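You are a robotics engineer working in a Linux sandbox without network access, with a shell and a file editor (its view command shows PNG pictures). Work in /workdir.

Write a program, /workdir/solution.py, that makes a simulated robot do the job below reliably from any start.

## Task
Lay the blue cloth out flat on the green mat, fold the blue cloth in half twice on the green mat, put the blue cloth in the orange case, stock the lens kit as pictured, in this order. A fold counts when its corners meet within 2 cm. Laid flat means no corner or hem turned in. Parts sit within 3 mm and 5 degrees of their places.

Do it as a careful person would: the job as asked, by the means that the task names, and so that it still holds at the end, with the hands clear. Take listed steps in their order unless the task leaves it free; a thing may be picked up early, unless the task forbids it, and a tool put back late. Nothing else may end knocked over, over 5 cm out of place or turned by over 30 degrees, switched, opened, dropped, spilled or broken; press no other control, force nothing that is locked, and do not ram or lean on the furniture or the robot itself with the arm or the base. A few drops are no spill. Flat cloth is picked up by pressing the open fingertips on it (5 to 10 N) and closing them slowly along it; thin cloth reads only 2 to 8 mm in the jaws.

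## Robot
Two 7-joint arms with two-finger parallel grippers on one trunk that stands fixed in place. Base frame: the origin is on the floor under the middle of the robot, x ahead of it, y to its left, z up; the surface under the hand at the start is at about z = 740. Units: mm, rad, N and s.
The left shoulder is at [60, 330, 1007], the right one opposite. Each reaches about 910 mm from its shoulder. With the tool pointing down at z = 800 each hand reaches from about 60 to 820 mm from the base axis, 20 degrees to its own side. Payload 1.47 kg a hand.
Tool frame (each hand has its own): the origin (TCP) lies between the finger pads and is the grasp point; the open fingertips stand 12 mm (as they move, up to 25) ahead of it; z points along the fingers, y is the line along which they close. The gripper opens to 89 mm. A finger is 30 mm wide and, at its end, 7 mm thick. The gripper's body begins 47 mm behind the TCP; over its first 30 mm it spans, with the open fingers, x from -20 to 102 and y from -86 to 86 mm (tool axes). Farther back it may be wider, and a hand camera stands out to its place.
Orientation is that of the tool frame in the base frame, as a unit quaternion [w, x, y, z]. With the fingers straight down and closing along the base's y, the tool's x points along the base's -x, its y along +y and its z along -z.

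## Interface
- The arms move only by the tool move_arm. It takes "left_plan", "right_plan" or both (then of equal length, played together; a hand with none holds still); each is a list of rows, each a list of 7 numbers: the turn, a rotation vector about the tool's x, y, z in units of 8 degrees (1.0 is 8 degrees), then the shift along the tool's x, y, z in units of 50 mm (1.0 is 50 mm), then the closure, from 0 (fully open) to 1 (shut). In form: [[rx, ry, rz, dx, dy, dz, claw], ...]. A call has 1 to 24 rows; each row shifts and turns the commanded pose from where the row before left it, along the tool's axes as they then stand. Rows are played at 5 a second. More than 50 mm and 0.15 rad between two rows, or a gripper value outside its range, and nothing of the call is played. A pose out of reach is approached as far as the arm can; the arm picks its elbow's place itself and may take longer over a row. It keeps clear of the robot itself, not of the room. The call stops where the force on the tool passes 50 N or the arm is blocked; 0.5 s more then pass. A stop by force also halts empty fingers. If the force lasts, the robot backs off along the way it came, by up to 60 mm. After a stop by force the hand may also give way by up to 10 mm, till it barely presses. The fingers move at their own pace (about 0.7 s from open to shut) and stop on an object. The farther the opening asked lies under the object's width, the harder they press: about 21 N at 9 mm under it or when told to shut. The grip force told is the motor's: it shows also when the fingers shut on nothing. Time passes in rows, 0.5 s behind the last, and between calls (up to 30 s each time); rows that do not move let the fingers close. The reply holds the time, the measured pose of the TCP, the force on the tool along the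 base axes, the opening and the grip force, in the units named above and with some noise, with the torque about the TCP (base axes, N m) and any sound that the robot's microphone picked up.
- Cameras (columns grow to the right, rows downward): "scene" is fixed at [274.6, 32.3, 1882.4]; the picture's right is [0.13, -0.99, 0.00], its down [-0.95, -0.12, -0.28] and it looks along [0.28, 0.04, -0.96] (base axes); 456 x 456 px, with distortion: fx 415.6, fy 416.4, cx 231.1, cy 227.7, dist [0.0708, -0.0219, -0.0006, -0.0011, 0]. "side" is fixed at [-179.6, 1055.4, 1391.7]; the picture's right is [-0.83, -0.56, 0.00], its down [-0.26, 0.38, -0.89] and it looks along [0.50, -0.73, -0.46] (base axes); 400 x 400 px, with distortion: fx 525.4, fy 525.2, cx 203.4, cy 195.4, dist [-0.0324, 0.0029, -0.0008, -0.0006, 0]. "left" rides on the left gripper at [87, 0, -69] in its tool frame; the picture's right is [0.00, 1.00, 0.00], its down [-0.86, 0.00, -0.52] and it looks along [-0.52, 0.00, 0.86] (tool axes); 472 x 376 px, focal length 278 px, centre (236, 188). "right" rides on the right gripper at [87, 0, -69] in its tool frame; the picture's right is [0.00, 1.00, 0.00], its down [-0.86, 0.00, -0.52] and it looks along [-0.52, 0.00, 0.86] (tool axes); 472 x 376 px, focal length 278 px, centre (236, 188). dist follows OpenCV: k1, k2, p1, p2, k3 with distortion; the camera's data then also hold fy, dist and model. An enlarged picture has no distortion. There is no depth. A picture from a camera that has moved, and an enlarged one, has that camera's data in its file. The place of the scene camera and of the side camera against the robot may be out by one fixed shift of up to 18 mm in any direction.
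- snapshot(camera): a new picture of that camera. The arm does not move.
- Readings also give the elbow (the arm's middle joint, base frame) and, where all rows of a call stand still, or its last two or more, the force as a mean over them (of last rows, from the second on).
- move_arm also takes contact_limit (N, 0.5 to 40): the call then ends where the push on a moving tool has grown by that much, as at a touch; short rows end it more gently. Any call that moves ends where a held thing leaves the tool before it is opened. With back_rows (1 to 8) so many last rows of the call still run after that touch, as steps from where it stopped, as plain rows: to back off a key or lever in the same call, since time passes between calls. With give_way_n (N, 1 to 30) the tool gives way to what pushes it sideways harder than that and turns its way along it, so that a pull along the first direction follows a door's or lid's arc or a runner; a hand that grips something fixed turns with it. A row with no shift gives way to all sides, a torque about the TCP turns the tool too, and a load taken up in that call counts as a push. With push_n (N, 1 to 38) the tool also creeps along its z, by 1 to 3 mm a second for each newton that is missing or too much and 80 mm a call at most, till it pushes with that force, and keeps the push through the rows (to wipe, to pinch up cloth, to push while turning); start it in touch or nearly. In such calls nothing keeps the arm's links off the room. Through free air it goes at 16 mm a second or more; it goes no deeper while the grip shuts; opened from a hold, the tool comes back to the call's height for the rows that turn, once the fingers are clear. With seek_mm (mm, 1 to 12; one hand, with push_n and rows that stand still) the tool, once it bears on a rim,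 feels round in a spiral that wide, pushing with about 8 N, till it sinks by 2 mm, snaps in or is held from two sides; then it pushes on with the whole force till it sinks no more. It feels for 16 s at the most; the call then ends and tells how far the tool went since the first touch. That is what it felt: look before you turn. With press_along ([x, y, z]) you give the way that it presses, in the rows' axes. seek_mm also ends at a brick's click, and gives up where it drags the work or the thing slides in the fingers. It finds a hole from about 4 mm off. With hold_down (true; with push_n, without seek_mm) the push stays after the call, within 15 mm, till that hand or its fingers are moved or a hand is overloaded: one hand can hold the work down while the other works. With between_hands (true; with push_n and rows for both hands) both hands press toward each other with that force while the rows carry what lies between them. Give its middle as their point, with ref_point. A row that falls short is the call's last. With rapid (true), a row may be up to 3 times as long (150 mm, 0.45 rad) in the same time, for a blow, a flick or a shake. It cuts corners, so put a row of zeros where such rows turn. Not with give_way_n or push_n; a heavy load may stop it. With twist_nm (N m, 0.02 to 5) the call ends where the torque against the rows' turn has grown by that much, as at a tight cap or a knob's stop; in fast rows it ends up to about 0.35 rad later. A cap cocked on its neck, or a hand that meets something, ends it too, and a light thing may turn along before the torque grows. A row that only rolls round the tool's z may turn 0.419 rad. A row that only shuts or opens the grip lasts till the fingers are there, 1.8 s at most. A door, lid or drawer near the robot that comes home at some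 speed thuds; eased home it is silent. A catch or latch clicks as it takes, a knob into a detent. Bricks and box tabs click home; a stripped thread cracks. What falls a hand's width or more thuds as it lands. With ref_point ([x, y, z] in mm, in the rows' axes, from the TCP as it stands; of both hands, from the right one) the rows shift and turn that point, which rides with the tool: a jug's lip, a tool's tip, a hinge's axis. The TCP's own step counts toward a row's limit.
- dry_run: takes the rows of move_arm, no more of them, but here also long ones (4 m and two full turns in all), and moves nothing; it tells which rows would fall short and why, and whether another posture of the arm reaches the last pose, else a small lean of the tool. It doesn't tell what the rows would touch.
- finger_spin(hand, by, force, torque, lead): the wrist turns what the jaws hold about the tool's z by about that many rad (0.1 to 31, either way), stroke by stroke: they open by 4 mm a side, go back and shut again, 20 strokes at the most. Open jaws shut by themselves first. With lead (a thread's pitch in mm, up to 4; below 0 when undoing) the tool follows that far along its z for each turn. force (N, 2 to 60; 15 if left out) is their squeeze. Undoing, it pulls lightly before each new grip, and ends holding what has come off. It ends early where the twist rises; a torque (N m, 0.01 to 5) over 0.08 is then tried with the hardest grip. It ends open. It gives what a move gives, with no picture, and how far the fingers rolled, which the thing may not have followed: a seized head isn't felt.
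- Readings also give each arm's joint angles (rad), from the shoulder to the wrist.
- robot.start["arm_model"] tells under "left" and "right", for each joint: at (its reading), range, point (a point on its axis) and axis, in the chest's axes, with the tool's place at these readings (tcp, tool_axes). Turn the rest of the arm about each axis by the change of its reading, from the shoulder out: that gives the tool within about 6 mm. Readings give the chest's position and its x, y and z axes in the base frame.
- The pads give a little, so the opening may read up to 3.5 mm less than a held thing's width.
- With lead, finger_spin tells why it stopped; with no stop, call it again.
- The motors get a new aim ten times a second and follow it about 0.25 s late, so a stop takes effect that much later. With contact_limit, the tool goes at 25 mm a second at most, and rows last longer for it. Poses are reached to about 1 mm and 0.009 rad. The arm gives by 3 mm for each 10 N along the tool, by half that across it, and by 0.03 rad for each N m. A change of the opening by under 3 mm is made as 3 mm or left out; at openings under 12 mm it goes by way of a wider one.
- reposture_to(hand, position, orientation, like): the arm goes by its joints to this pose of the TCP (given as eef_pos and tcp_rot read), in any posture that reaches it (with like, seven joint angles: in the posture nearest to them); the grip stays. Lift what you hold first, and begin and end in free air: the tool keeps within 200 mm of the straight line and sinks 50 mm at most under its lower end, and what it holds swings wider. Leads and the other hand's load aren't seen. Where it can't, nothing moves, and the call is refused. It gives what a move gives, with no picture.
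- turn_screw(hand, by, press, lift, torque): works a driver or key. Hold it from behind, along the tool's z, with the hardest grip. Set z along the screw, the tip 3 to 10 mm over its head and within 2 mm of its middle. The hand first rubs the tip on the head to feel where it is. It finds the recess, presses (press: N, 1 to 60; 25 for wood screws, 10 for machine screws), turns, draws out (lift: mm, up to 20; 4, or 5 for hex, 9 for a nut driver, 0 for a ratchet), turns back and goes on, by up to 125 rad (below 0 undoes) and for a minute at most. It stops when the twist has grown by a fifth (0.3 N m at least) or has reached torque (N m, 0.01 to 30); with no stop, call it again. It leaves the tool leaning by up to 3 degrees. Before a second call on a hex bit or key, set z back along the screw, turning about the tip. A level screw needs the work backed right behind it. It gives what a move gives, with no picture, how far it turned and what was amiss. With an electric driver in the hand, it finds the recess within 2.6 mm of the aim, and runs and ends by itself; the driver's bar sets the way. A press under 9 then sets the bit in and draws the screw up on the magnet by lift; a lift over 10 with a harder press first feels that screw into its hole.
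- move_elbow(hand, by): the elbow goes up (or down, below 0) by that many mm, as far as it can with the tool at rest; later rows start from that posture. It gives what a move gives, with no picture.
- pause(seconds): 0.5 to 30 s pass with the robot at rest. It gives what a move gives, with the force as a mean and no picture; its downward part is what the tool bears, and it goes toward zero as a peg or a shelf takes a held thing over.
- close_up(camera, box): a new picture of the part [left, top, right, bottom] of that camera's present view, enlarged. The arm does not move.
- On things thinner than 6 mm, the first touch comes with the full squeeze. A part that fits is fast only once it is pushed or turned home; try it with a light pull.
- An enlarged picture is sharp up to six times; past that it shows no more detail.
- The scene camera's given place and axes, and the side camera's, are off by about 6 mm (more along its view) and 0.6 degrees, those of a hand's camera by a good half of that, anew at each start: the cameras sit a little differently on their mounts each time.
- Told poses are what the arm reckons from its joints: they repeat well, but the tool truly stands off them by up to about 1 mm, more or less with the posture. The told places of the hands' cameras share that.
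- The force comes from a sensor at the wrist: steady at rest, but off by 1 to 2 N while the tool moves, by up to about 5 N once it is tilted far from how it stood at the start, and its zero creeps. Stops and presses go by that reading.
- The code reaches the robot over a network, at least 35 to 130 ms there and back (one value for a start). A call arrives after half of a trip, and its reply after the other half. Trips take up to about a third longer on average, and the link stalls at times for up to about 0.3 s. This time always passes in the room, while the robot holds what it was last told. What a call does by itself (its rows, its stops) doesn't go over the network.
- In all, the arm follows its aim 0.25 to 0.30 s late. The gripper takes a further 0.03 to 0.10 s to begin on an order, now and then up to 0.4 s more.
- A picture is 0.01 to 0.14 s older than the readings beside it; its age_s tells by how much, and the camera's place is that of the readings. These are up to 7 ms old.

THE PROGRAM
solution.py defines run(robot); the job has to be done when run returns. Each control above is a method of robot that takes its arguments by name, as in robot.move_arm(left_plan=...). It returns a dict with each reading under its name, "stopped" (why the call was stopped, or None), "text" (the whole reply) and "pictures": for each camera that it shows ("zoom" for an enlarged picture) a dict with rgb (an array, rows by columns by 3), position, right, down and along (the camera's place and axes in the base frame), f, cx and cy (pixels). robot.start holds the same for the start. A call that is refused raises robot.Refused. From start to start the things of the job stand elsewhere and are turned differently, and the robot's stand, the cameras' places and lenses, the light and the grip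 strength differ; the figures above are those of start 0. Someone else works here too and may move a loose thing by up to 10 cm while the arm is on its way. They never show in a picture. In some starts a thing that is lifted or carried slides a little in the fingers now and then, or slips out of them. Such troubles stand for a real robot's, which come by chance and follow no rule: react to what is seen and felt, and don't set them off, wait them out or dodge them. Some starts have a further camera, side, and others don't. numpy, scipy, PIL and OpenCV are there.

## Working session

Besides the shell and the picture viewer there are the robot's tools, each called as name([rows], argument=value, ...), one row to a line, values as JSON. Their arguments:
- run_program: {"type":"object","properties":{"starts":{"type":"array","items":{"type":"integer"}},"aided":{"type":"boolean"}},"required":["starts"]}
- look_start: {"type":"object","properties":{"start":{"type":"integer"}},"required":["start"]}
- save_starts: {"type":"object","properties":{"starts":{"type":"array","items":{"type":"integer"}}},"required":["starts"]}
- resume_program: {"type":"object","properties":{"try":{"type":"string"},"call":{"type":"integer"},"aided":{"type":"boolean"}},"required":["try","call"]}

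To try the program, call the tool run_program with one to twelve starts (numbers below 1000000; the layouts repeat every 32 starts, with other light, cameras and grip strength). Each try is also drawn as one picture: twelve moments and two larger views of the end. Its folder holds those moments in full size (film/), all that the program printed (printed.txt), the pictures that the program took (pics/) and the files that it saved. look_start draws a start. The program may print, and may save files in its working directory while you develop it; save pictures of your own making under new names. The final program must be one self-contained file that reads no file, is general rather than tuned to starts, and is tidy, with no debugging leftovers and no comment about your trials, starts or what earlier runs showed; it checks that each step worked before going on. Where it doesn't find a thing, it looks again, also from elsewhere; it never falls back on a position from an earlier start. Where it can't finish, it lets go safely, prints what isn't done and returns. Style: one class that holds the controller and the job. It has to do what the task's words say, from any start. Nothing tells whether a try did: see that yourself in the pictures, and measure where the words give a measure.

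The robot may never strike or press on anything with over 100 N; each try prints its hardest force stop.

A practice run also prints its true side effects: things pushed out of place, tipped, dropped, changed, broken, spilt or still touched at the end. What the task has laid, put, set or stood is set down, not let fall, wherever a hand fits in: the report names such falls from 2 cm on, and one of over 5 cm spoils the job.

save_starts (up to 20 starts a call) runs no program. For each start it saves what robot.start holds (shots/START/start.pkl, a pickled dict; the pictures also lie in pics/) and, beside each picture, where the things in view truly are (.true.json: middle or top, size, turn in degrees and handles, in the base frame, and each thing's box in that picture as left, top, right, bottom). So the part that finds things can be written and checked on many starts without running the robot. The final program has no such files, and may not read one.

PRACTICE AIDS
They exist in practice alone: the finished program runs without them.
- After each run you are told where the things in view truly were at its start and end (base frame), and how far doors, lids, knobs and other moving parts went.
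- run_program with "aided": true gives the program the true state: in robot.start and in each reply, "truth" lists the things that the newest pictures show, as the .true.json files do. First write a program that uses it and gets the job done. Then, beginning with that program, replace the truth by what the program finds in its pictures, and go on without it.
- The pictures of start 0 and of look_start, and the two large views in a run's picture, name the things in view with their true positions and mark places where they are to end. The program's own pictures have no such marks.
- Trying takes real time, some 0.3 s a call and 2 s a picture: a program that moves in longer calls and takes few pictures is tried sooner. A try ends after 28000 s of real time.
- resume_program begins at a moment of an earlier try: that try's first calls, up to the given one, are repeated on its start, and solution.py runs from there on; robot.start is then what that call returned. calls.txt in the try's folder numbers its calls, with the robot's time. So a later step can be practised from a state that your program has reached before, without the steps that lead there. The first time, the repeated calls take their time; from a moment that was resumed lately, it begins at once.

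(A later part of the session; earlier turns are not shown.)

View /workdir/view/a.png

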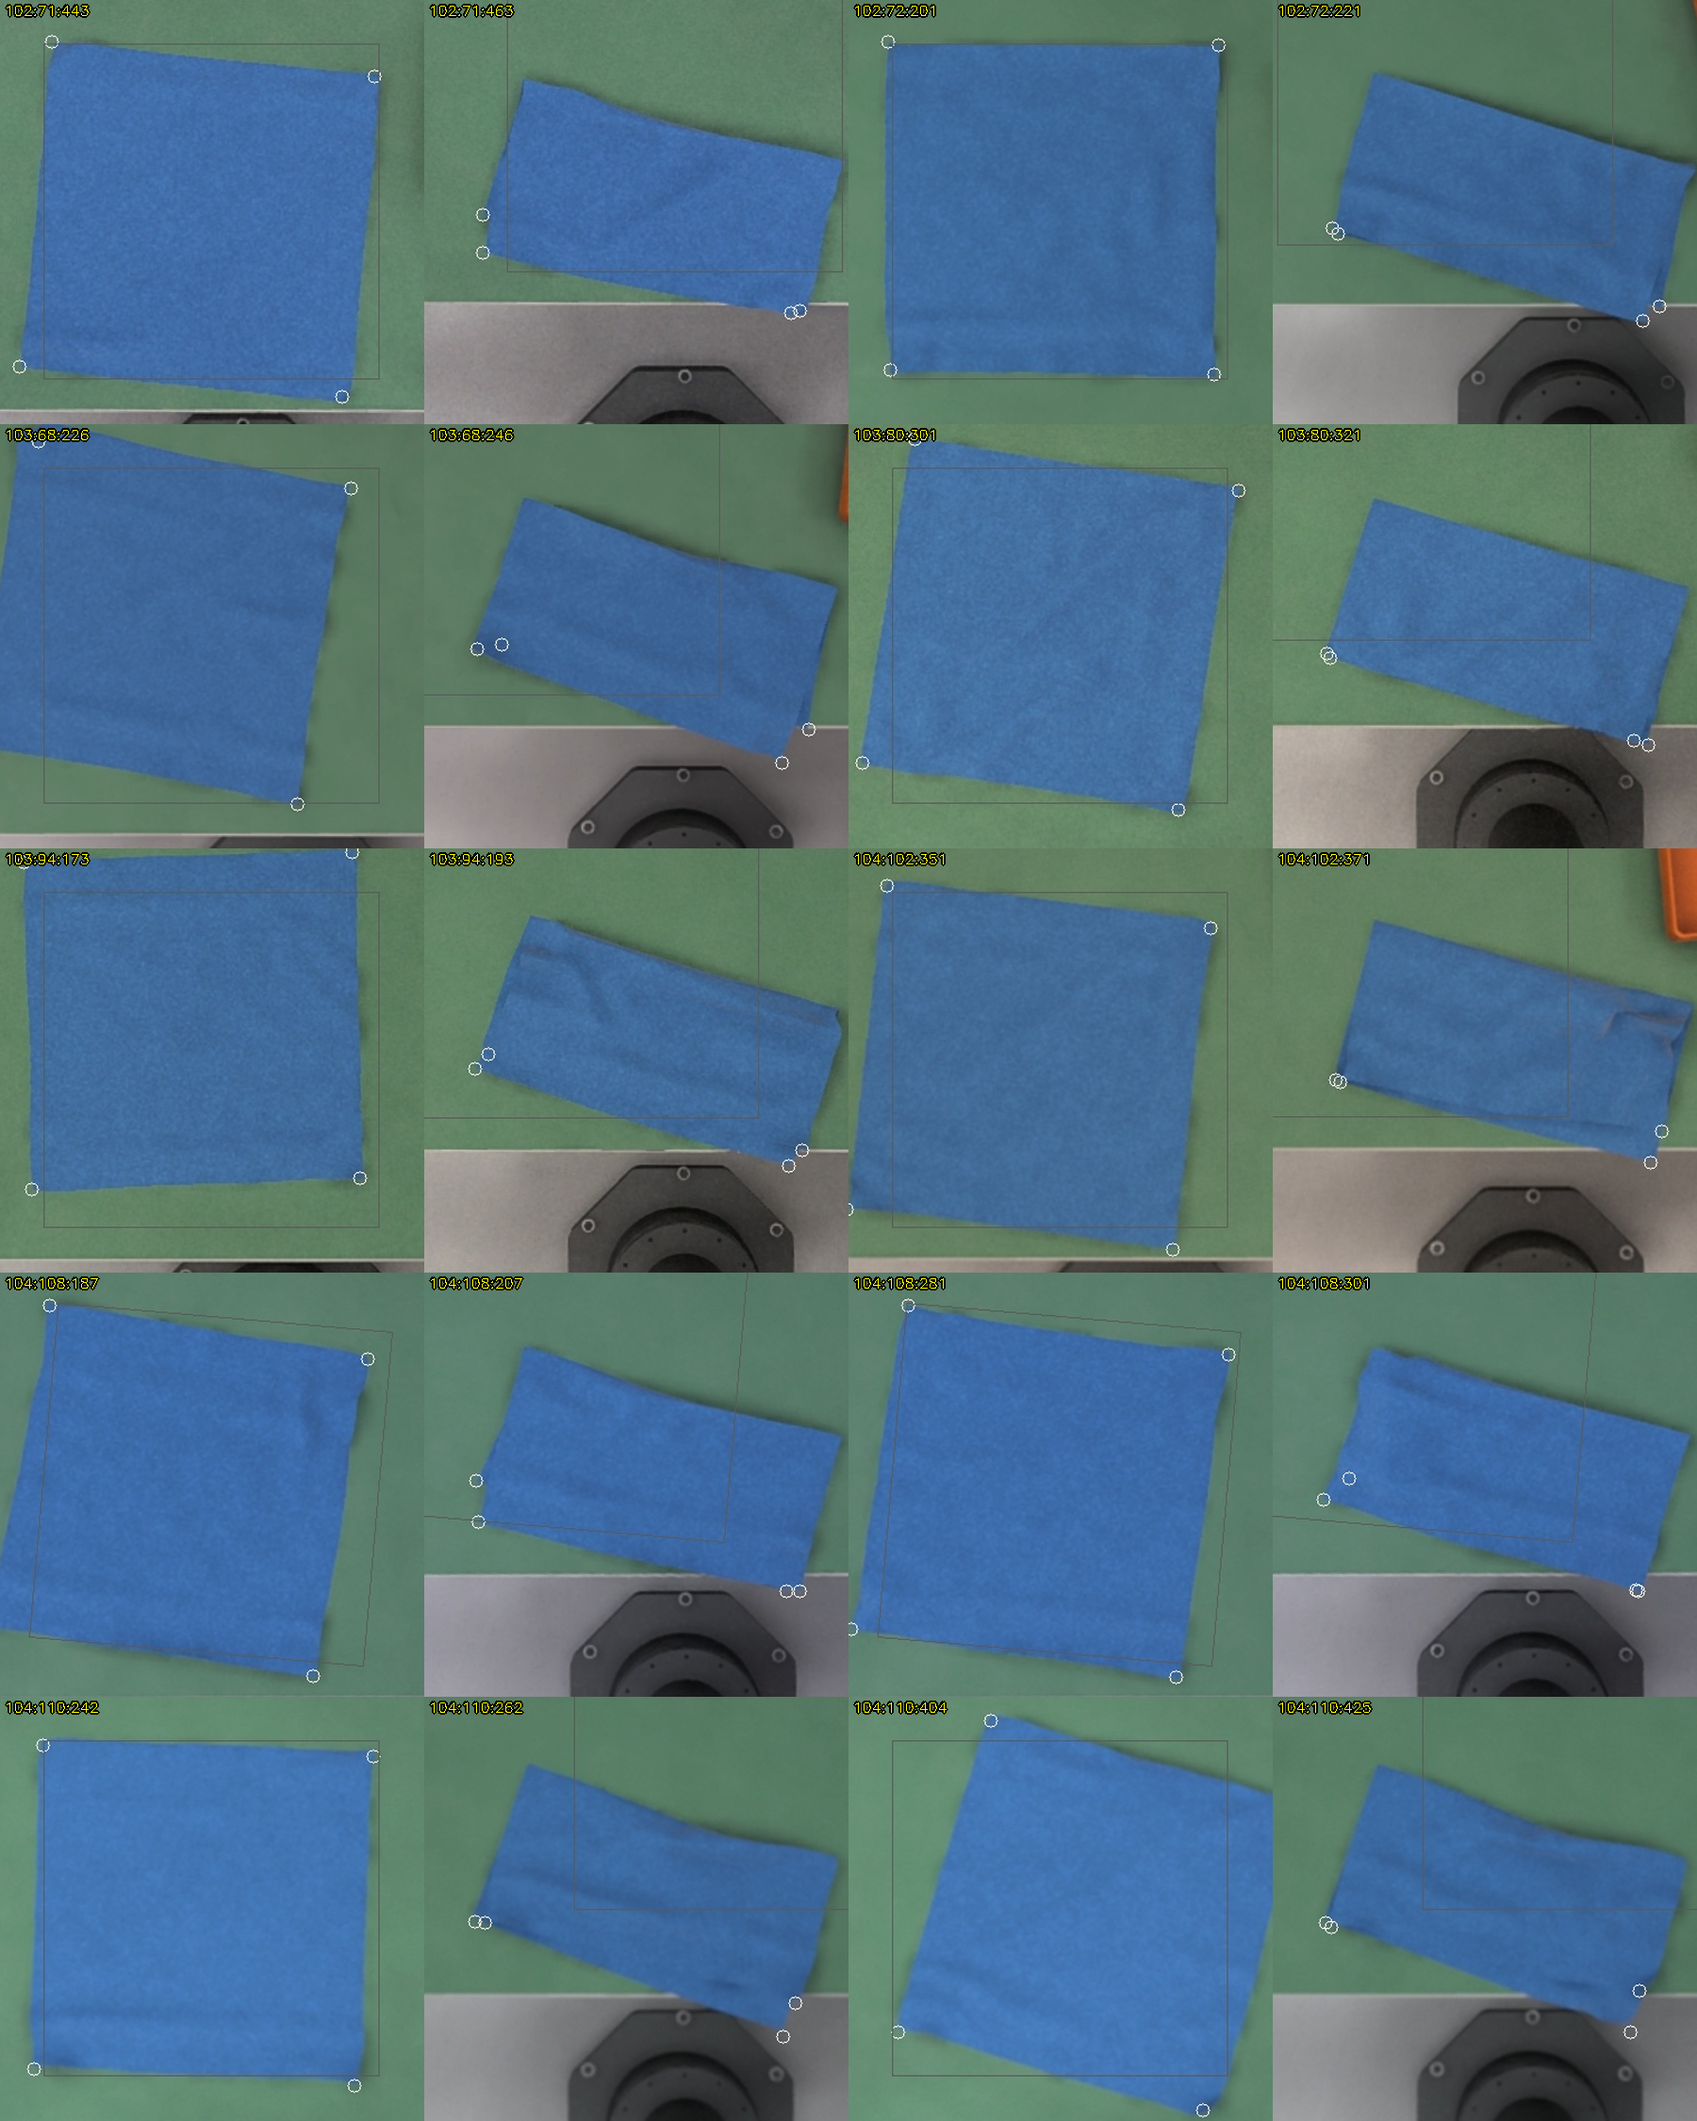

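```bash
cd /workdir; ls; wc -l src/*.py; cat src/i_fold.py
```

```text
exp.py
pics
runs
shots
solution.py
src
src_077
src_089
src_092
src_094
src_095
src_099
src_102
src_103
src_104
start0
tools
view
   340 src/a_head.py
   216 src/b_cloth.py
   174 src/c_kit.py
   161 src/e_job.py
   183 src/f_look.py
   265 src/g_parts.py
   346 src/h_cloth.py
   260 src/i_fold.py
  1945 total

    # ------------------------------------------------------------------------------ folding

    def toe_pose(self, ahead, side, height):
        """The pose at the brink for the open right hand, leaning toward the table, with its lower fingertip at that place."""
        forward, up = self.TOE_SPAN / 2 * heading(self.TOE_LEAN)
        return rolled_pose(self.brink.at(ahead + forward, side), height + up, 0, self.TOE_LEAN, -90)

    def feel_brink(self):
        """Find the table's front edge with a fingertip."""
        side = 15 - CLOTH_SIDE / 2
        self.opening["right"] = self.TOE_SPAN
        self.park("left")
        self.move(step=30, right=self.way_to("right", self.toe_pose(-35, side, -26)))
        goal = self.toe_pose(20, side, -26)
        if not self.feel("right", goal, 2.5, step=4):
            raise Trouble("the fingertip did not meet the table's edge")
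        self.brink = Frame(self.brink.at(18 + self.pose("right")[0] - goal[0], 0), 0)
        self.move(step=30, right=[self.toe_pose(-25, side, height) for height in (-26, 130)])

    def clamp_overhang(self, side):
        """Slip the right hand's lower finger under the cloth that overhangs the brink, and shut the upper one on it."""
        self.opening["right"] = self.TOE_SPAN
        self.move(right=self.way_to("right", self.toe_pose(-35, side, 10)))
        self.move(step=10, right=[self.toe_pose(ahead, side, -30) for ahead in (-35, -2)])
        self.move(step=5, right=[self.toe_pose(-2, side, -5), self.toe_pose(1, side, 3)])
        rows = []
        for opening in np.linspace(self.TOE_SPAN, 0, 11)[1:]:
            self.opening["right"] = opening
            rows.append(self.row("right", shift=(0, self.TOE_SPAN / 20, 0)))
        self.play({"right": rows + [self.row("right")] * 3})
        self.note("clamp", 10 * self.width("right"))
        if not self.BOTH_HEMS[0] < self.width("right") < self.BOTH_HEMS[1]:
            self.opening["right"] = self.TOE_SPAN
            self.move(step=10, right=[self.toe_pose(1, side, 3), self.toe_pose(-45, side, -8)])
            raise Trouble("the fingers did not get both corners flat")

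    def scoop(self, hand, edge, inward, depth, tilt=0):
        """Take an edge of the cloth: one finger presses that far inside it, and the other sweeps the edge up to it."""
        span = depth + 10
        yaw = nearest(bearing(inward) + 90, 0, 180)
        pose = tip_pose(edge + (depth - span / 2) * inward, 0, yaw, tilt, 4 * np.sign(heading(yaw + 90) @ inward))
        self.pinch(span, 25, span / 2 * inward, **{hand: pose})

    def fold_once(self, cloth):
        """Lift the flat cloth by its middle line, and lay it down with one end of its hems over the table's edge."""
        square, sides, poses = cloth.frame(self.work.angle), {hand: 128 * left for hand, left in SIDE.items()}, {}
        self.opening.update({hand: FULL_OPENING for hand in HANDS})
        self.move(**{hand: self.way_to(hand, self.reaching(hand, square.at(0, side), 150, square.angle + 90))
                     for hand, side in sides.items()})
        for hand, side in sides.items():
            below = self.cloth_below(hand)
            far, near = (below.edge(square, 0, sign, side - 8 * SIDE[hand]) for sign in (FAR, NEAR))
            hem = below.edge(square, 1, SIDE[hand], 0)
            if abs(far + near) > 30 or abs(hem - side) > 40:
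                raise Trouble("the cloth does not lie where it did")
            # At the right end the top layer is kept a little short, because the clamp draws it out.
            middle = ((far + near) / 2 if abs(far - near - CLOTH_SIDE) < 8 else 0) - 2 * (hand == "right")
            poses[hand] = self.reaching(hand, square.at(middle, hem - 22 * SIDE[hand]), 0, square.angle + 90)
        self.pinch(**poses)
        sides = {hand: left * dist(*map(tip_of, poses.values())) / 2 for hand, left in SIDE.items()}
        self.move(step=20, **{hand: self.raised(hand, 150) for hand in HANDS})
        self.carry(self.brink, sides, [(-25, 160, 0), (-25, 75, 0)], 25)
        self.carry(self.strip_place(self.brink), sides, [(60, 70, 20), (102, 52, 30), (134, 18, 32)], 15)
        self.cloth_place = self.brink.at(80, 0)
        self.slip_off(*HANDS)

    def measure_strip(self, cloth):
        """The middle of the once folded cloth's crease, facing away from its hems, and how far its ends lie from there."""
        rough = cloth.frame(self.SLANT)
        hem = [rough.at(cloth.edge(rough, 0, NEAR, side), side) for side in (-120, 120)]
        self.move(left=self.way_to("left", tip_pose(rough.at(50, 0), 150, rough.angle)))
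        below = self.cloth_below("left")
        crease = [rough.at(below.edge(rough, 0, FAR, side), side) for side in (-90, 90)]
        strip = Frame(np.mean(crease, 0), bearing(hem[1] - hem[0]) - 90)
        right, left = (below.edge(strip, 1, sign, -100) for sign in (-1, 1))
        if (abs(left - right - CLOTH_SIDE) > 14 or dist(strip.at(-CLOTH_SIDE / 4, 0), rough.centre) > 25
                or abs((crease[1] - crease[0]) @ strip.ahead) > 14):
            raise Trouble("the cloth does not lie where it did")
        strip = Frame(strip.at(0, (left + right) / 2), strip.angle)
        return strip, (right - left) / 2, below.edge(strip, 1, -1, -25)

    def fold_again(self, cloth):
        """Take the folded cloth's right end by both its corners, and turn it over onto the left end."""
        strip, hem_end, crease_end = self.measure_strip(cloth)
        overhang, side = self.brink.local(strip.at(-CLOTH_SIDE / 2, hem_end))
        self.note(strip, hem_end, crease_end, overhang)
        if not -42 < overhang < -13:
            raise Trouble("the corner does not lie just over the table's edge")
        self.move(left=self.way_to("left", self.reaching("left", strip.at(30, -60), 190, strip.angle)))
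        self.clamp_overhang(side + 9)
        tilt = self.lean_for("left", strip.angle, strip.at(-20, crease_end), strip.at(-20, -crease_end))[0]
        self.scoop("left", strip.at(-20, crease_end), strip.left, 30, tilt)
        corner, crease = strip.local(self.brink.at(1, side + 9)), np.array([-20, crease_end + 30])
        facing = next((facing for facing in (strip.angle, 0, 10) if reach_margin(
            "right", rolled_pose(strip.at(*corner * [1, -1]), 14, facing, self.TOE_LEAN, 90)) > 20), 20)
        # The share of the way, the height, the right wrist's roll and the left hand's lean. The top half is laid
        # a little toward the hems, because towing draws it back.
        stations = [(0.02, 25, -75, 0), (0.16, 65, -40, 0), (0.32, 90, -15, 5), (0.5, 100, 0, 10),
                    (0.68, 85, 20, 20), (0.85, 55, 55, 28), (0.97, 28, 80, 30), (1.012, 14, 90, 30)]
        self.move(step=15,
                  right=[rolled_pose(strip.at(*corner * [1, 1 - 2 * share] - [3 * share, 0]), height, share * facing, self.TOE_LEAN, turn)
                         for share, height, turn, _ in stations],
                  left=[tip_pose(strip.at(*crease * [1, 1 - 2 * share]), height, strip.angle, tilt, -lean)
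                        for share, height, _, lean in stations])
        self.check_hold(*HANDS)
        self.cloth_place, self.spine_side = strip.at(-CLOTH_SIDE / 4, CLOTH_SIDE / 4), strip.angle - 90
        self.slip_off(*HANDS)

    def tow(self, start, tilt):
        """Tow the cloth a first stretch, see how far askew it trails, and steer it into the case accordingly."""
        def follow(course):
            self.move(step=16, right=[tip_pose(place.centre, height, place.angle + 90, tilt) for place, height in course])
            self.check_hold("right")

        stretch = [(place, min(37 + 12 * index, height)) for index, (place, height) in enumerate(self.course(start, self.CRAB)[:8])]
        follow(stretch)
        here = stretch[-1][0]
        tail = self.cloth_below("right").farthest(-heading(here.angle + self.CRAB))
        crab = np.clip(nearest(bearing(here.centre - tail) - here.angle, 0), -10, 30)
        self.note("krab", crab)
        follow(self.course(here, 0.8 * crab))

    def put_in_case(self, cloth, setbacks):
        """Tow the folded cloth by its closed corner over the case's rim and down into its compartment.

        Pulled along that diagonal, all four layers trail alike and their corners stay together.
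        """
        piece = cloth.frame(self.spine_side)
        self.park("left")
        self.search_case([self.overview("right", self.case.centre[1])])
        corner = Frame(piece.at(CLOTH_SIDE / 4, CLOTH_SIDE / 4), piece.angle + 45)
        course = self.course(Frame(corner.at(-self.BITE, 0), corner.angle), 2 * self.CRAB)
        tilt = next((tilt for tilt in range(0, 40, 4) if all(
            reach_margin("right", tip_pose(place.centre, height, place.angle + 90, tilt)) > 25 for place, height in course)), 40)
        self.move(right=self.way_to("right", tip_pose(piece.at(20, 20), 130, corner.angle + 90, tilt)))
        below = self.cloth_below("right")
        if dist(below.frame(piece.angle).centre, piece.centre) > 15:
            raise Trouble("the cloth does not lie where it did")
        corner = Frame(piece.at(below.edge(piece, 0, FAR, 40), below.edge(piece, 1, 1, 40)), corner.angle)
        self.scoop("right", corner.centre, -corner.ahead, self.BITE, tilt)
        if self.width("right") < self.ALL_LAYERS and setbacks < 2:
            raise Trouble("the fingers did not get all the layers")
        self.tow(Frame(corner.at(-self.BITE, 0), corner.angle), tilt)
        self.cloth_place, self.spine_side = self.compartment().centre, self.compartment().angle
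        self.slip_off("right")

    def lies_on_mat(self, cloth):
        x, y = cloth.outline.T
        return x.min() > self.front + 3 and y.max() < self.left_edge - 3 and self.case.outside(cloth.outline, *CASE_HALF).min() > 0

    def lies_in_case(self, cloth):
        return self.compartment().outside(cloth.outline, 100, 100).max() < 0

    def corner_gap(self, cloth):
        """How far apart the twice folded cloth's corners show, seen from a little beyond them."""
        piece = cloth.frame(self.spine_side)
        corner = Frame(piece.at(-60, -60), piece.angle + 225)
        eye, height, yaw = corner.at(85, 0), 235, azimuth("right", corner.centre)
        tilt = 22 + np.degrees(np.arctan2((corner.centre - eye) @ heading(yaw), height))
        self.park("left")
        self.opening["right"] = FULL_OPENING
        self.move(within=100, right=self.way_to("right", within_reach("right", camera_pose(eye, height, yaw, tilt))))
        gap = pdist(layer_tips(self.zoom("right", corner.centre, CASE_FLOOR, (56, 45)), corner)).max()
        print(f"The folded cloth's corners show {gap:.0f} mm apart.")
        return gap

    def sound_folds(self, cloth, folds, leeway):
        """How many of the folds that were made show with their corners together."""
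        on_mat = self.case.outside(cloth.outline, *CASE_HALF).min() > 0
        if folds == 2 and (on_mat or self.lies_in_case(cloth)) and cloth.is_quartered(7 * on_mat + leeway):
            return 2 * (self.corner_gap(cloth) < 16.5 + leeway / 2)
        return int(folds > 0 and on_mat and cloth.is_halved())

    def pack_cloth(self):
        """Look at the cloth and take it one step further, till it lies folded in the case. A poor fold is made anew."""
        folds, refolds, setbacks, done = 0, 0, 0, []
        for _ in range(200):
            try:
                cloth = self.look_at_cloth()
                made, folds = folds, self.sound_folds(cloth, folds * (setbacks < 4), refolds)
                if folds == 2 and self.lies_in_case(cloth):
                    return
                if made and not folds:
                    self.tell("The cloth does not lie neatly folded: it is opened again.")
                    refolds, done = refolds + (not setbacks), ["stuck"]
                    piece = cloth.frame(self.work.angle)
                    outward = unit(piece.left - piece.ahead)
                    self.corner_grip = cloth.farthest(outward) - 52 * outward, -outward
                if setbacks > 2:
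                    folds, done = 0, ["stuck"]
                if folds == 2:
                    self.put_in_case(cloth, setbacks)
                elif folds == 1:
                    folds = 2
                    self.fold_again(cloth)
                elif cloth.is_flat(min(done.count("smoothed") / 2, 3)) and self.lies_on_mat(cloth) and setbacks < 3:
                    folds, done = 1, []
                    self.fold_once(cloth)
                else:
                    go = self.open_cloth(cloth, done)
                    done = [] if go == "gathered" else done + [go]
                setbacks = 0
            except Trouble as trouble:
                self.tell(f"Handling the cloth: {trouble}.")
                setbacks += 1
                if setbacks > 9:
                    raise
            self.free_hands()
        raise Trouble("the cloth did not get folded and into the case")

    # ------------------------------------------------------------------------------ the whole job

    def prepare(self):
        """Get to know the cameras and the table, and clear the room that the cloth needs."""
        for hand in HANDS:
            self.take_easy_posture(hand)
        for hand in HANDS:
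            self.calibrate(hand)
        cloth = self.survey()
        self.cloth_place, self.work, self.brink = cloth.centre, self.choose_work_place(), self.choose_brink()
        self.make_room(cloth)
        self.feel_brink()

    def inspect(self):
        """Look into the case once more, and seat again what does not sit in its hole."""
        for _ in range(2):
            view = self.look_down("right", self.case.at(HOLE_ROW, 0), 330, azimuth("right", self.case.centre))
            loose = [part for part in PARTS if not self.is_seated(part, view)]
            if not loose:
                break
            self.stock(loose)
        self.cloth_place = self.compartment().centre
        cloth = self.look_at_cloth()
        if not (cloth.is_quartered(12) and self.lies_in_case(cloth)):
            raise Trouble("the cloth no longer lies folded in the case")

    def run(self):
        steps = [("clearing room for the cloth", self.prepare), ("laying out, folding and packing the cloth", self.pack_cloth),
                 ("stocking the lens kit", self.stock), ("the last check", self.inspect)]
        try:
            while steps:
                steps[0][1]()
                del steps[0]
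            print("The cloth lies folded in the case, and the lens kit is stocked.")
        except Trouble as trouble:
            print(f"Stopped because {trouble}. Not done: {'; '.join(name for name, _ in steps)}.")
        self.withdraw()

    def withdraw(self):
        """Lower whatever a hand still holds till it rests, let go, and take the hands clear."""
        for hand in HANDS:
            with suppress(Trouble):
                pose = self.pose(hand)
                if self.opening[hand] == 0 and self.width(hand) > 0.7:
                    self.feel(hand, lifted(pose, TABLE - tip_of(pose)[2]), 3)
                    self.set_jaws(**{hand: min(self.width(hand) + 25, FULL_OPENING)})
        for hand in HANDS:
            with suppress(Trouble):
                self.park(hand)
```

```bash
cd /workdir; cat src/h_cloth.py
```

```text
    # ------------------------------------------------------------------------------ holding cloth

    def look_at_cloth(self):
        """The whole cloth as seen from above. It is sought first where it was left."""
        places = [self.cloth_place, self.work.centre, self.case.centre, self.work.at(0, 250), self.case.centre - [200, 0]]
        for _ in range(7):
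            place = places.pop(0)
            hand, other = HANDS if place[1] > max(self.case.centre[1] + 110, -150) else HANDS[::-1]
            self.park(other)
            try:
                cloth = self.see_cloth(self.look_down(hand, place, 580, self.work.angle), place, 330)
            except Trouble:
                places.append(place)
                continue
            self.cloth_place = cloth.box().mean(0)
            if not cloth.cut_off or dist(place, self.cloth_place) < 20:
                return cloth
            places.insert(0, self.cloth_place)
        raise Trouble("the cloth is not to be seen")

    def cloth_below(self, hand):
        """The cloth as a hovering hand sees it round its fingertips."""
        return self.see_cloth(self.picture(hand), tip_of(self.pose(hand)), 220)

    def holds_cloth(self, hand):
        return 0.7 < self.width(hand) < 30 and self.opening[hand] == 0

    def check_hold(self, *hands):
        for hand in hands:
            if not self.holds_cloth(hand):
                raise Trouble(f"the {hand} hand does not hold the cloth")

    def touch_down(self, clear, poses):
        """Bring the fingertips down at these poses till they touch, from that height on gently."""
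        self.move(**{hand: self.way_to(hand, lifted(pose, clear)) for hand, pose in poses.items()})
        for hand, pose in poses.items():
            if not self.feel(hand, lifted(pose, -14), 2.5):
                raise Trouble("the fingers did not meet the table")

    def pinch(self, span=PINCH_SPAN, clear=20.0, drift=(0, 0), **poses):
        """Press the open fingertips on the cloth at these poses and gather it between them, drifting meanwhile."""
        self.opening.update({hand: span for hand in poses})
        self.touch_down(clear, poses)
        for _ in range(3):
            if max(tip_of(self.pose(hand))[2] for hand in poses) > TABLE + 5:
                self.play({hand: [self.row(hand)] * 3 for hand in poses}, push_n=7)
        rows = {hand: [self.row(hand)] * 2 for hand in poses}
        for opening in np.linspace(span, 0, 10)[1:]:
            for hand in poses:
                self.opening[hand] = opening
                rows[hand].append(self.row(hand, shift=[*drift, 0] @ self.axes(hand) / 9))
        self.play({hand: rows[hand] + [self.row(hand)] * 2 for hand in poses}, push_n=7)
        for _ in range(2):
            if max(map(self.width, poses)) > 14:
                self.play({hand: [self.row(hand)] * 3 for hand in poses}, push_n=7)
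        self.move(step=15, **{hand: self.raised(hand, 25) for hand in poses})
        self.check_hold(*poses)

    def can_pinch(self, point):
        """Whether the fingers have level ground round a point: on the mat, or on the floor of the case."""
        return point[0] > self.front + 28 and (self.case.outside(point, *CASE_HALF) > 38 or self.compartment().outside(point, 58, 58) < 0)

    def least_tilts(self, span):
        """How much the hands have to lean apart with their fingertips that far from each other."""
        return {hand: tilt * (span < self.CLOSE) for hand, tilt in self.LEAN_APART.items()}

    def edge_pose(self, hand, point, along, inward, least_tilt, span=PINCH_SPAN):
        """The pose for a pinch that makes a tuck along the hem, just beyond a point of it."""
        point = point + 18 * along + (self.HEM + span / 2) * inward
        yaw = nearest(bearing(along), self.work.angle + 90, 180)
        tilt, margin = self.lean_for(hand, yaw, point)
        if margin < 8 or not self.can_pinch(point):
            raise Trouble(f"the hem is out of the {hand} hand's reach")
        return tip_pose(point, 0, yaw, max(tilt, least_tilt, key=abs))

    def carry(self, frame, sides, stations, step):
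        """Take the hands abreast through stations (ahead, height, roll) of a place."""
        def poses(hand, tilt):
            return [tip_pose(frame.at(ahead, sides[hand]), height, frame.angle + 90, tilt, roll) for ahead, height, roll in stations]

        tilts = self.least_tilts(sides["left"] - sides["right"])
        tilts["right"] = max(np.arange(np.clip(self.pose("right")[4], tilts["right"], 40), 41, 2),
                             key=lambda tilt: min(20, *(reach_margin("right", pose) for pose in poses("right", tilt))))
        self.move(step=step, **{hand: [within_reach(hand, pose) for pose in poses(hand, tilts[hand])] for hand in HANDS})
        self.check_hold(*sides)

    def hang(self, stations):
        """Lift the cloth by both hands and draw it taut between them; tell where they then are."""
        right, span = -122, dist(*(tip_of(self.pose(hand)) for hand in HANDS))
        self.carry(self.work, {"right": right, "left": right + max(span - 30, 175)}, stations, 30)
        pose = self.pose("left")
        pose[:2] += (right + 400 - self.work.local(tip_of(pose))[1]) * self.work.left
        self.feel("left", pose, 2.5)
        self.check_hold(*HANDS)
        return {"right": right, "left": self.work.local(tip_of(self.pose("left")))[1] - 5}

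    def shake(self):
        """Flap the hanging cloth, so that what clings to it falls free."""
        swings = [35, 35, -35, -35, 35, 35, -35, -35, 0, 0, 0]
        self.play({hand: [self.row(hand, shift=[*swing * self.work.ahead, 0] @ self.axes(hand)) for swing in swings] for hand in HANDS})
        self.check_hold(*HANDS)

    def lay_away(self):
        """Hang the cloth and lay it down away from the robot, so that its free edge lies near."""
        sides = self.hang([(-90, 300, 0), (-245, 300, 0)])
        self.note("span", sides["left"] - sides["right"], self.width("left"), self.width("right"))
        self.shake()
        self.carry(self.work, sides, [(-245, 280, 0), (-100, 210, 0), (115, 25, 0)], 25)
        self.free_side = NEAR

    def lay_toward(self):
        """Hang the cloth and lay it down toward the robot, so that its free edge lies far."""
        sides = self.hang([(-40, 280, -15), (130, 280, -35)])
        self.carry(self.work, sides, [(130, 255, -35), (40, 215, -35), (-110, 70, -20), (-160, 35, 0)], 20)
        self.free_side = FAR

    def slide(self, strokes_by_hand):
        """Press the shut fingertips on the cloth and slide its top layer. A stroke is a point, a shift and a yaw."""
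        points, shifts, _ = zip(*strokes_by_hand.values())
        tilts = self.least_tilts(dist(*points) if len(points) > 1 else np.inf)
        poses = {hand: tip_pose(point, 0, yaw, max(self.lean_for(hand, yaw, point, point + shift)[0], tilts[hand], key=abs))
                 for hand, (point, shift, yaw) in strokes_by_hand.items()}
        self.opening.update({hand: 0 for hand in poses})
        self.touch_down(25, poses)
        steps = int(np.linalg.norm(shifts, axis=1).max() / 9) + 2
        self.play({hand: [self.row(hand)] * 2 + [self.row(hand, shift=[*shift / steps, 0] @ self.axes(hand))] * steps + [self.row(hand)]
                   for hand, shift in zip(poses, shifts)}, push_n=3)
        self.move(**{hand: self.raised(hand, 130) for hand in poses})

    def drag(self, cloth, side):
        """Slide the spread cloth by two corners; this pulls out ridges and tucks behind them."""
        work = self.work
        length = np.clip(CLOTH_SIDE / 2 - np.max(work.local(cloth.outline)[:, 0] * side), 65, 140)
        outwards = {hand: side * work.ahead + left * work.left for hand, left in SIDE.items()}
        points = {hand: cloth.farthest(outward) - 20 * outward for hand, outward in outwards.items()}
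        if side == NEAR:
            length = min(length, min(point[0] for point in points.values()) - self.front - 28)
        if length > 25:
            self.slide({hand: (points[hand], length * (side * work.ahead + 0.04 * left * work.left), work.angle + 90)
                        for hand, left in SIDE.items()})

    def widen(self, ends, again):
        """Slide the two ends of the free hem apart; this pulls out the pleats that cross it.

        If that has to be done again, a side is likely turned over. Fingers farther in roll that back.
        """
        along, lack = unit(ends["left"] - ends["right"]), HEM_LENGTH - dist(*ends.values())
        inset, stroke = (16 + min(0.6 * lack, 26), min(lack, 50)) if again and lack < 75 else (16, 0.55 * lack)
        self.slide({hand: (ends[hand] - inset * left * along + 16 * self.free_side * perp(along), stroke * left * along, self.work.angle + 90)
                    for hand, left in SIDE.items()})

    def stretch(self, tips, square):
        """Slide the corner that lies worst, and the one opposite, out to where they belong."""
        worst = np.argmax(np.linalg.norm(square - tips, axis=1))
        pair, strokes_by_hand = sorted([worst, (worst + 2) % 4], key=lambda index: -square[index] @ self.work.left), {}
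        for hand, index in zip(HANDS, pair):
            outward = unit(square[index] - square.mean(0))
            yaw = nearest(bearing(outward) + 90, azimuth(hand, tips[index]), 180)
            strokes_by_hand[hand] = tips[index] - 16 * outward, square[index] - tips[index] + 3 * outward, yaw
        self.slide(strokes_by_hand)

    def turn_out(self, hand, edge, inward, lack, yaw):
        """Lift the spread cloth near its edge till what is turned in there hangs free, and lay that out again."""
        span, length = 40.0, np.clip(2 * lack + 8, 30, 75)
        point = edge + (max(length - lack, 20) + span / 2) * inward
        tilt = self.lean_for(hand, yaw, point, point - length * inward)[0]
        self.pinch(span, 25, **{hand: tip_pose(point, 0, yaw, tilt)})
        arc = [(-0.6 * length, length + 22), (-0.45 * length, length - 3), (0.1 * length, 0.6 * length), (0.4 * length, 10)]
        self.move(step=10, **{hand: [tip_pose(point + run * inward, height, yaw, tilt) for run, height in arc]})
        self.feel(hand, lifted(self.pose(hand), -24), 2.5)
        rows = []
        for opening in np.linspace(0, span, 9):
            self.opening[hand] = opening
            rows.append(self.row(hand, shift=[*-span / 18 * inward, 0] @ self.axes(hand)))
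        self.play({hand: rows + [self.row(hand)] * 2}, push_n=5)
        self.move(**{hand: self.raised(hand, 130)})

    def smooth(self, cloth):
        """Pull the cloth out where it lacks most. Where a corner is blunt or a pull did not help, it is turned in there."""
        tips, square = cloth.flat_corners(self.work.angle)
        tip, corner = max(zip(tips, square), key=lambda pair: dist(*pair))
        place, lack = cloth.dent(square)
        at_corner = dist(tip, corner) > max(0.6 * lack, 5)
        if at_corner:
            place = corner
        edge, inward = cloth.along_outline(place)
        lack, (last_place, last_lack, was_lifted) = dist(edge, place), self.last_dent
        if dist(place, last_place) < 70:
            lift = not was_lifted and lack > 0.6 * last_lack
        else:
            lift = at_corner and lack > 7 and cloth.breadth(tip, unit(corner - square.mean(0))) > 33
        self.last_dent = place, lack, lift
        self.note("lift" if lift else "y" if at_corner else "hem", lack)
        if at_corner and not lift:
            return self.stretch(tips, square)
        hand, other = sorted(HANDS, key=lambda hand: dist(SHOULDER[hand], edge))
        yaw = nearest(bearing(inward) + 90, azimuth(hand, edge), 180)
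        self.park(other)
        if lift:
            self.turn_out(hand, edge, inward, lack, yaw)
        else:
            self.slide({hand: (edge + 10 * inward, -(lack + 2) * inward, yaw)})

    def slip_off(self, *hands):
        """Open the leaning fingers a little and draw them back off the cloth."""
        self.set_jaws(**{hand: 24 for hand in hands})
        self.move(step=15, within=35, **{hand: self.pose(hand) - [*45 * self.axes(hand)[:, 2], 0, 0, 0] for hand in hands})

    def put_cloth_down(self):
        """Lay whatever the hands hold of the cloth on the mat, let go, and lift the hands clear."""
        work, holding = self.work, [hand for hand in HANDS if self.holds_cloth(hand)]
        crowded = self.state.get("stopped") or "other arm" in self.state.get("text", "")
        if any(tip_of(self.pose(hand))[2] > TABLE + 45 for hand in holding):
            hand, other = HANDS if "left" in holding else HANDS[::-1]
            self.set_jaws(**{other: FULL_OPENING})
            self.step_aside(other)
            self.park(other)
            stations = [(-130, 400), (-110, 280), (70, 20)]
            self.move(step=30, **{hand: [self.raised(hand, 350)] + [self.reaching(hand, work.at(ahead, 0), height, work.angle + 45)
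                                                                    for ahead, height in stations]})
            self.cloth_place, holding = work.centre, [hand]
        if holding:
            self.set_jaws(**{hand: self.PINCH_SPAN + 15 for hand in holding})
        if crowded:
            self.step_aside("right")
        low = [hand for hand in HANDS if tip_of(self.pose(hand))[2] < TABLE + 120]
        if low:
            self.move(**{hand: self.raised(hand, 130) for hand in low})
        self.opening.update({hand: FULL_OPENING for hand in HANDS})

    def free_hands(self):
        """Put the cloth down. Where the arms cannot lay it out, they just lower it."""
        try:
            self.put_cloth_down()
        except Trouble as trouble:
            self.tell(f"Putting the cloth down: {trouble}.")
            self.withdraw()

    # ------------------------------------------------------------------------------ laying flat

    def take_anywhere(self, hand, cloth):
        """Lift the cloth, by its likeliest corner if the hand can get at that."""
        grips = [(corner.doubt, corner.point + np.clip(corner.clean - 18, 34, 46) * corner.inward, corner.inward)
                 for corner in cloth.corners]
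        grips += [(20 + depth / 10, point + depth * inward, inward)
                  for depth in (30, 60) for point, inward in map(cloth.along_outline, cloth.outline[::45])]
        if self.corner_grip and cloth.plan.sample(cloth.mask, self.corner_grip[0]):
            grips.append((-1, *self.corner_grip))
        self.corner_grip = None
        for doubt, point, inward in sorted(grips, key=lambda grip: grip[0] + self.chance.uniform(0, 1)):
            yaw = nearest(bearing(inward) + 90, azimuth(hand, point) + 30 * SIDE[hand], 180)
            tilt, margin = self.lean_for(hand, yaw, point)
            if margin > 10 and self.can_pinch(point):
                self.note("doubt", doubt)
                self.pinch(clear=60, **{hand: tip_pose(point, 0, yaw, tilt)})
                return self.move(step=35, **{hand: self.raised(hand, 110)})
        raise Trouble("the cloth is out of reach")

    def draw_out(self, cloth):
        """Hang the cloth from the left hand and lay it out in a line. What hung lowest, a corner, trails last."""
        work = self.work
        self.park("right")
        self.take_anywhere("left", cloth)
        stations = [(-80, -40, 310, 0), (-120, -175, 435, 0), (-115, -165, 400, 0), (60, 235, 25, -10)]
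        way = [within_reach("left", tip_pose(work.at(ahead, side), height, work.angle + 60, tilt))
               for ahead, side, height, tilt in stations]
        self.move(step=35, left=way[:2])
        self.check_hold("left")
        self.move(step=25, left=way[2:])
        self.check_hold("left")

    def take_tail(self, cloth, tip):
        """Pinch the drawn out cloth with the right hand, close to its trailing tip."""
        yaw = self.work.angle + 66
        for point in cloth.grips_behind(tip):
            tilt, margin = self.lean_for("right", yaw, point) if self.can_pinch(point) else (0, 0)
            if margin > 10:
                return self.pinch(clear=35, right=tip_pose(point, 0, yaw, max(tilt, 22)))
        raise Trouble("the cloth is out of reach")

    def unfurl(self, cloth):
        """Take what hangs lowest with one hand after the other, till they hold neighbouring corners and the cloth falls open."""
        work = self.work
        self.draw_out(cloth)
        held = tip_of(self.pose("left"))[:2]
        cloth = self.see_cloth(self.look_from("right", work.at(-90, -110), 360, work.at(-50, -10)), work.at(-40, 0), 250)
        tip = max(cloth.outline, key=lambda point: dist(point, held))
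        self.note("length", dist(tip, held), self.width("left"))
        if dist(tip, held) < 240:
            self.cloth_place, self.corner_grip = (tip + held) / 2, (cloth.grips_behind(tip)[0], unit(held - tip))
            return
        self.take_tail(cloth, tip)
        for regrips_left in (1, 0):
            self.lay_away()
            self.set_jaws(left=self.PINCH_SPAN + 15)
            cloth = self.see_cloth(self.look_down("left", work.at(-20, 40), 520, work.angle), work.centre, 300)
            self.note("area", cloth.area / 900)
            held, tip = tip_of(self.pose("right"))[:2], cloth.farthest(0.2 * work.left - work.ahead)
            if (cloth.is_spread() or cloth.free_hem(work.angle, NEAR) or not regrips_left
                    or self.width("right") > self.BUNCHED or not 205 < dist(tip, held) < 310):
                return
            along = unit(held - tip)
            self.note("P", 0)
            self.pinch(44, 30, left=self.edge_pose("left", tip, along, perp(along), 0, 44))

    def lay_anew(self, ends):
        """Take the cloth by the ends of its free edge and lay it down from the other side."""
        side = self.free_side
        along, tilts = unit(ends["left"] - ends["right"]), self.least_tilts(dist(*ends.values()) - 36)
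        try:
            poses = {hand: self.edge_pose(hand, ends[hand], -left * along, side * perp(along), tilts[hand]) for hand, left in SIDE.items()}
        except Trouble:
            self.free_side = -side
            raise
        self.pinch(**poses)
        (self.lay_toward if side == NEAR else self.lay_away)()
        self.opening.update({hand: FULL_OPENING for hand in HANDS})
        self.move(step=10, **{hand: within_reach(hand, self.pose(hand) + [*(30 * side * self.work.ahead), 0, 0, 0, 0]) for hand in HANDS})

    def open_cloth(self, cloth, done):
        """One go at opening the cloth further. `done` names the goes since it was last gathered up; tell this one's name."""
        work, last = self.work, done[-1] if done else None
        self.cloth_place = work.centre
        if last != "smoothed":
            self.last_dent = np.zeros(2), 0.0, False
        ends = cloth.free_hem(work.angle, self.free_side)
        if self.case.outside(cloth.centre, *CASE_HALF) < 20:
            self.park("left")
            self.take_anywhere("right", cloth)
            return "gathered"
        if last == "stuck" or not cloth.is_spread() and (not ends or done.count("laid") > 3) or done.count("laid") > 5:
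            self.unfurl(cloth)
            return "gathered"
        if cloth.is_spread() and (last == "laid" or cloth.outline[:, 0].min() < self.front + 5):
            self.drag(cloth, self.free_side if last == "laid" else FAR)
            return "dragged"
        if (cloth.area > 0.8 * CLOTH_SIDE ** 2 and done[-9:] != ["smoothed"] * 9
                and dist(cloth.centre, work.centre) < 90 and self.lies_on_mat(cloth)):
            self.smooth(cloth)
            return "smoothed"
        if ends and dist(*ends.values()) < 262 and last != "widened" and all(map(self.can_pinch, ends.values())):
            self.widen(ends, "widened" in done)
            return "widened"
        self.lay_anew(ends or cloth.side_corners(cloth.frame(work.angle), self.free_side))
        return "laid"
```

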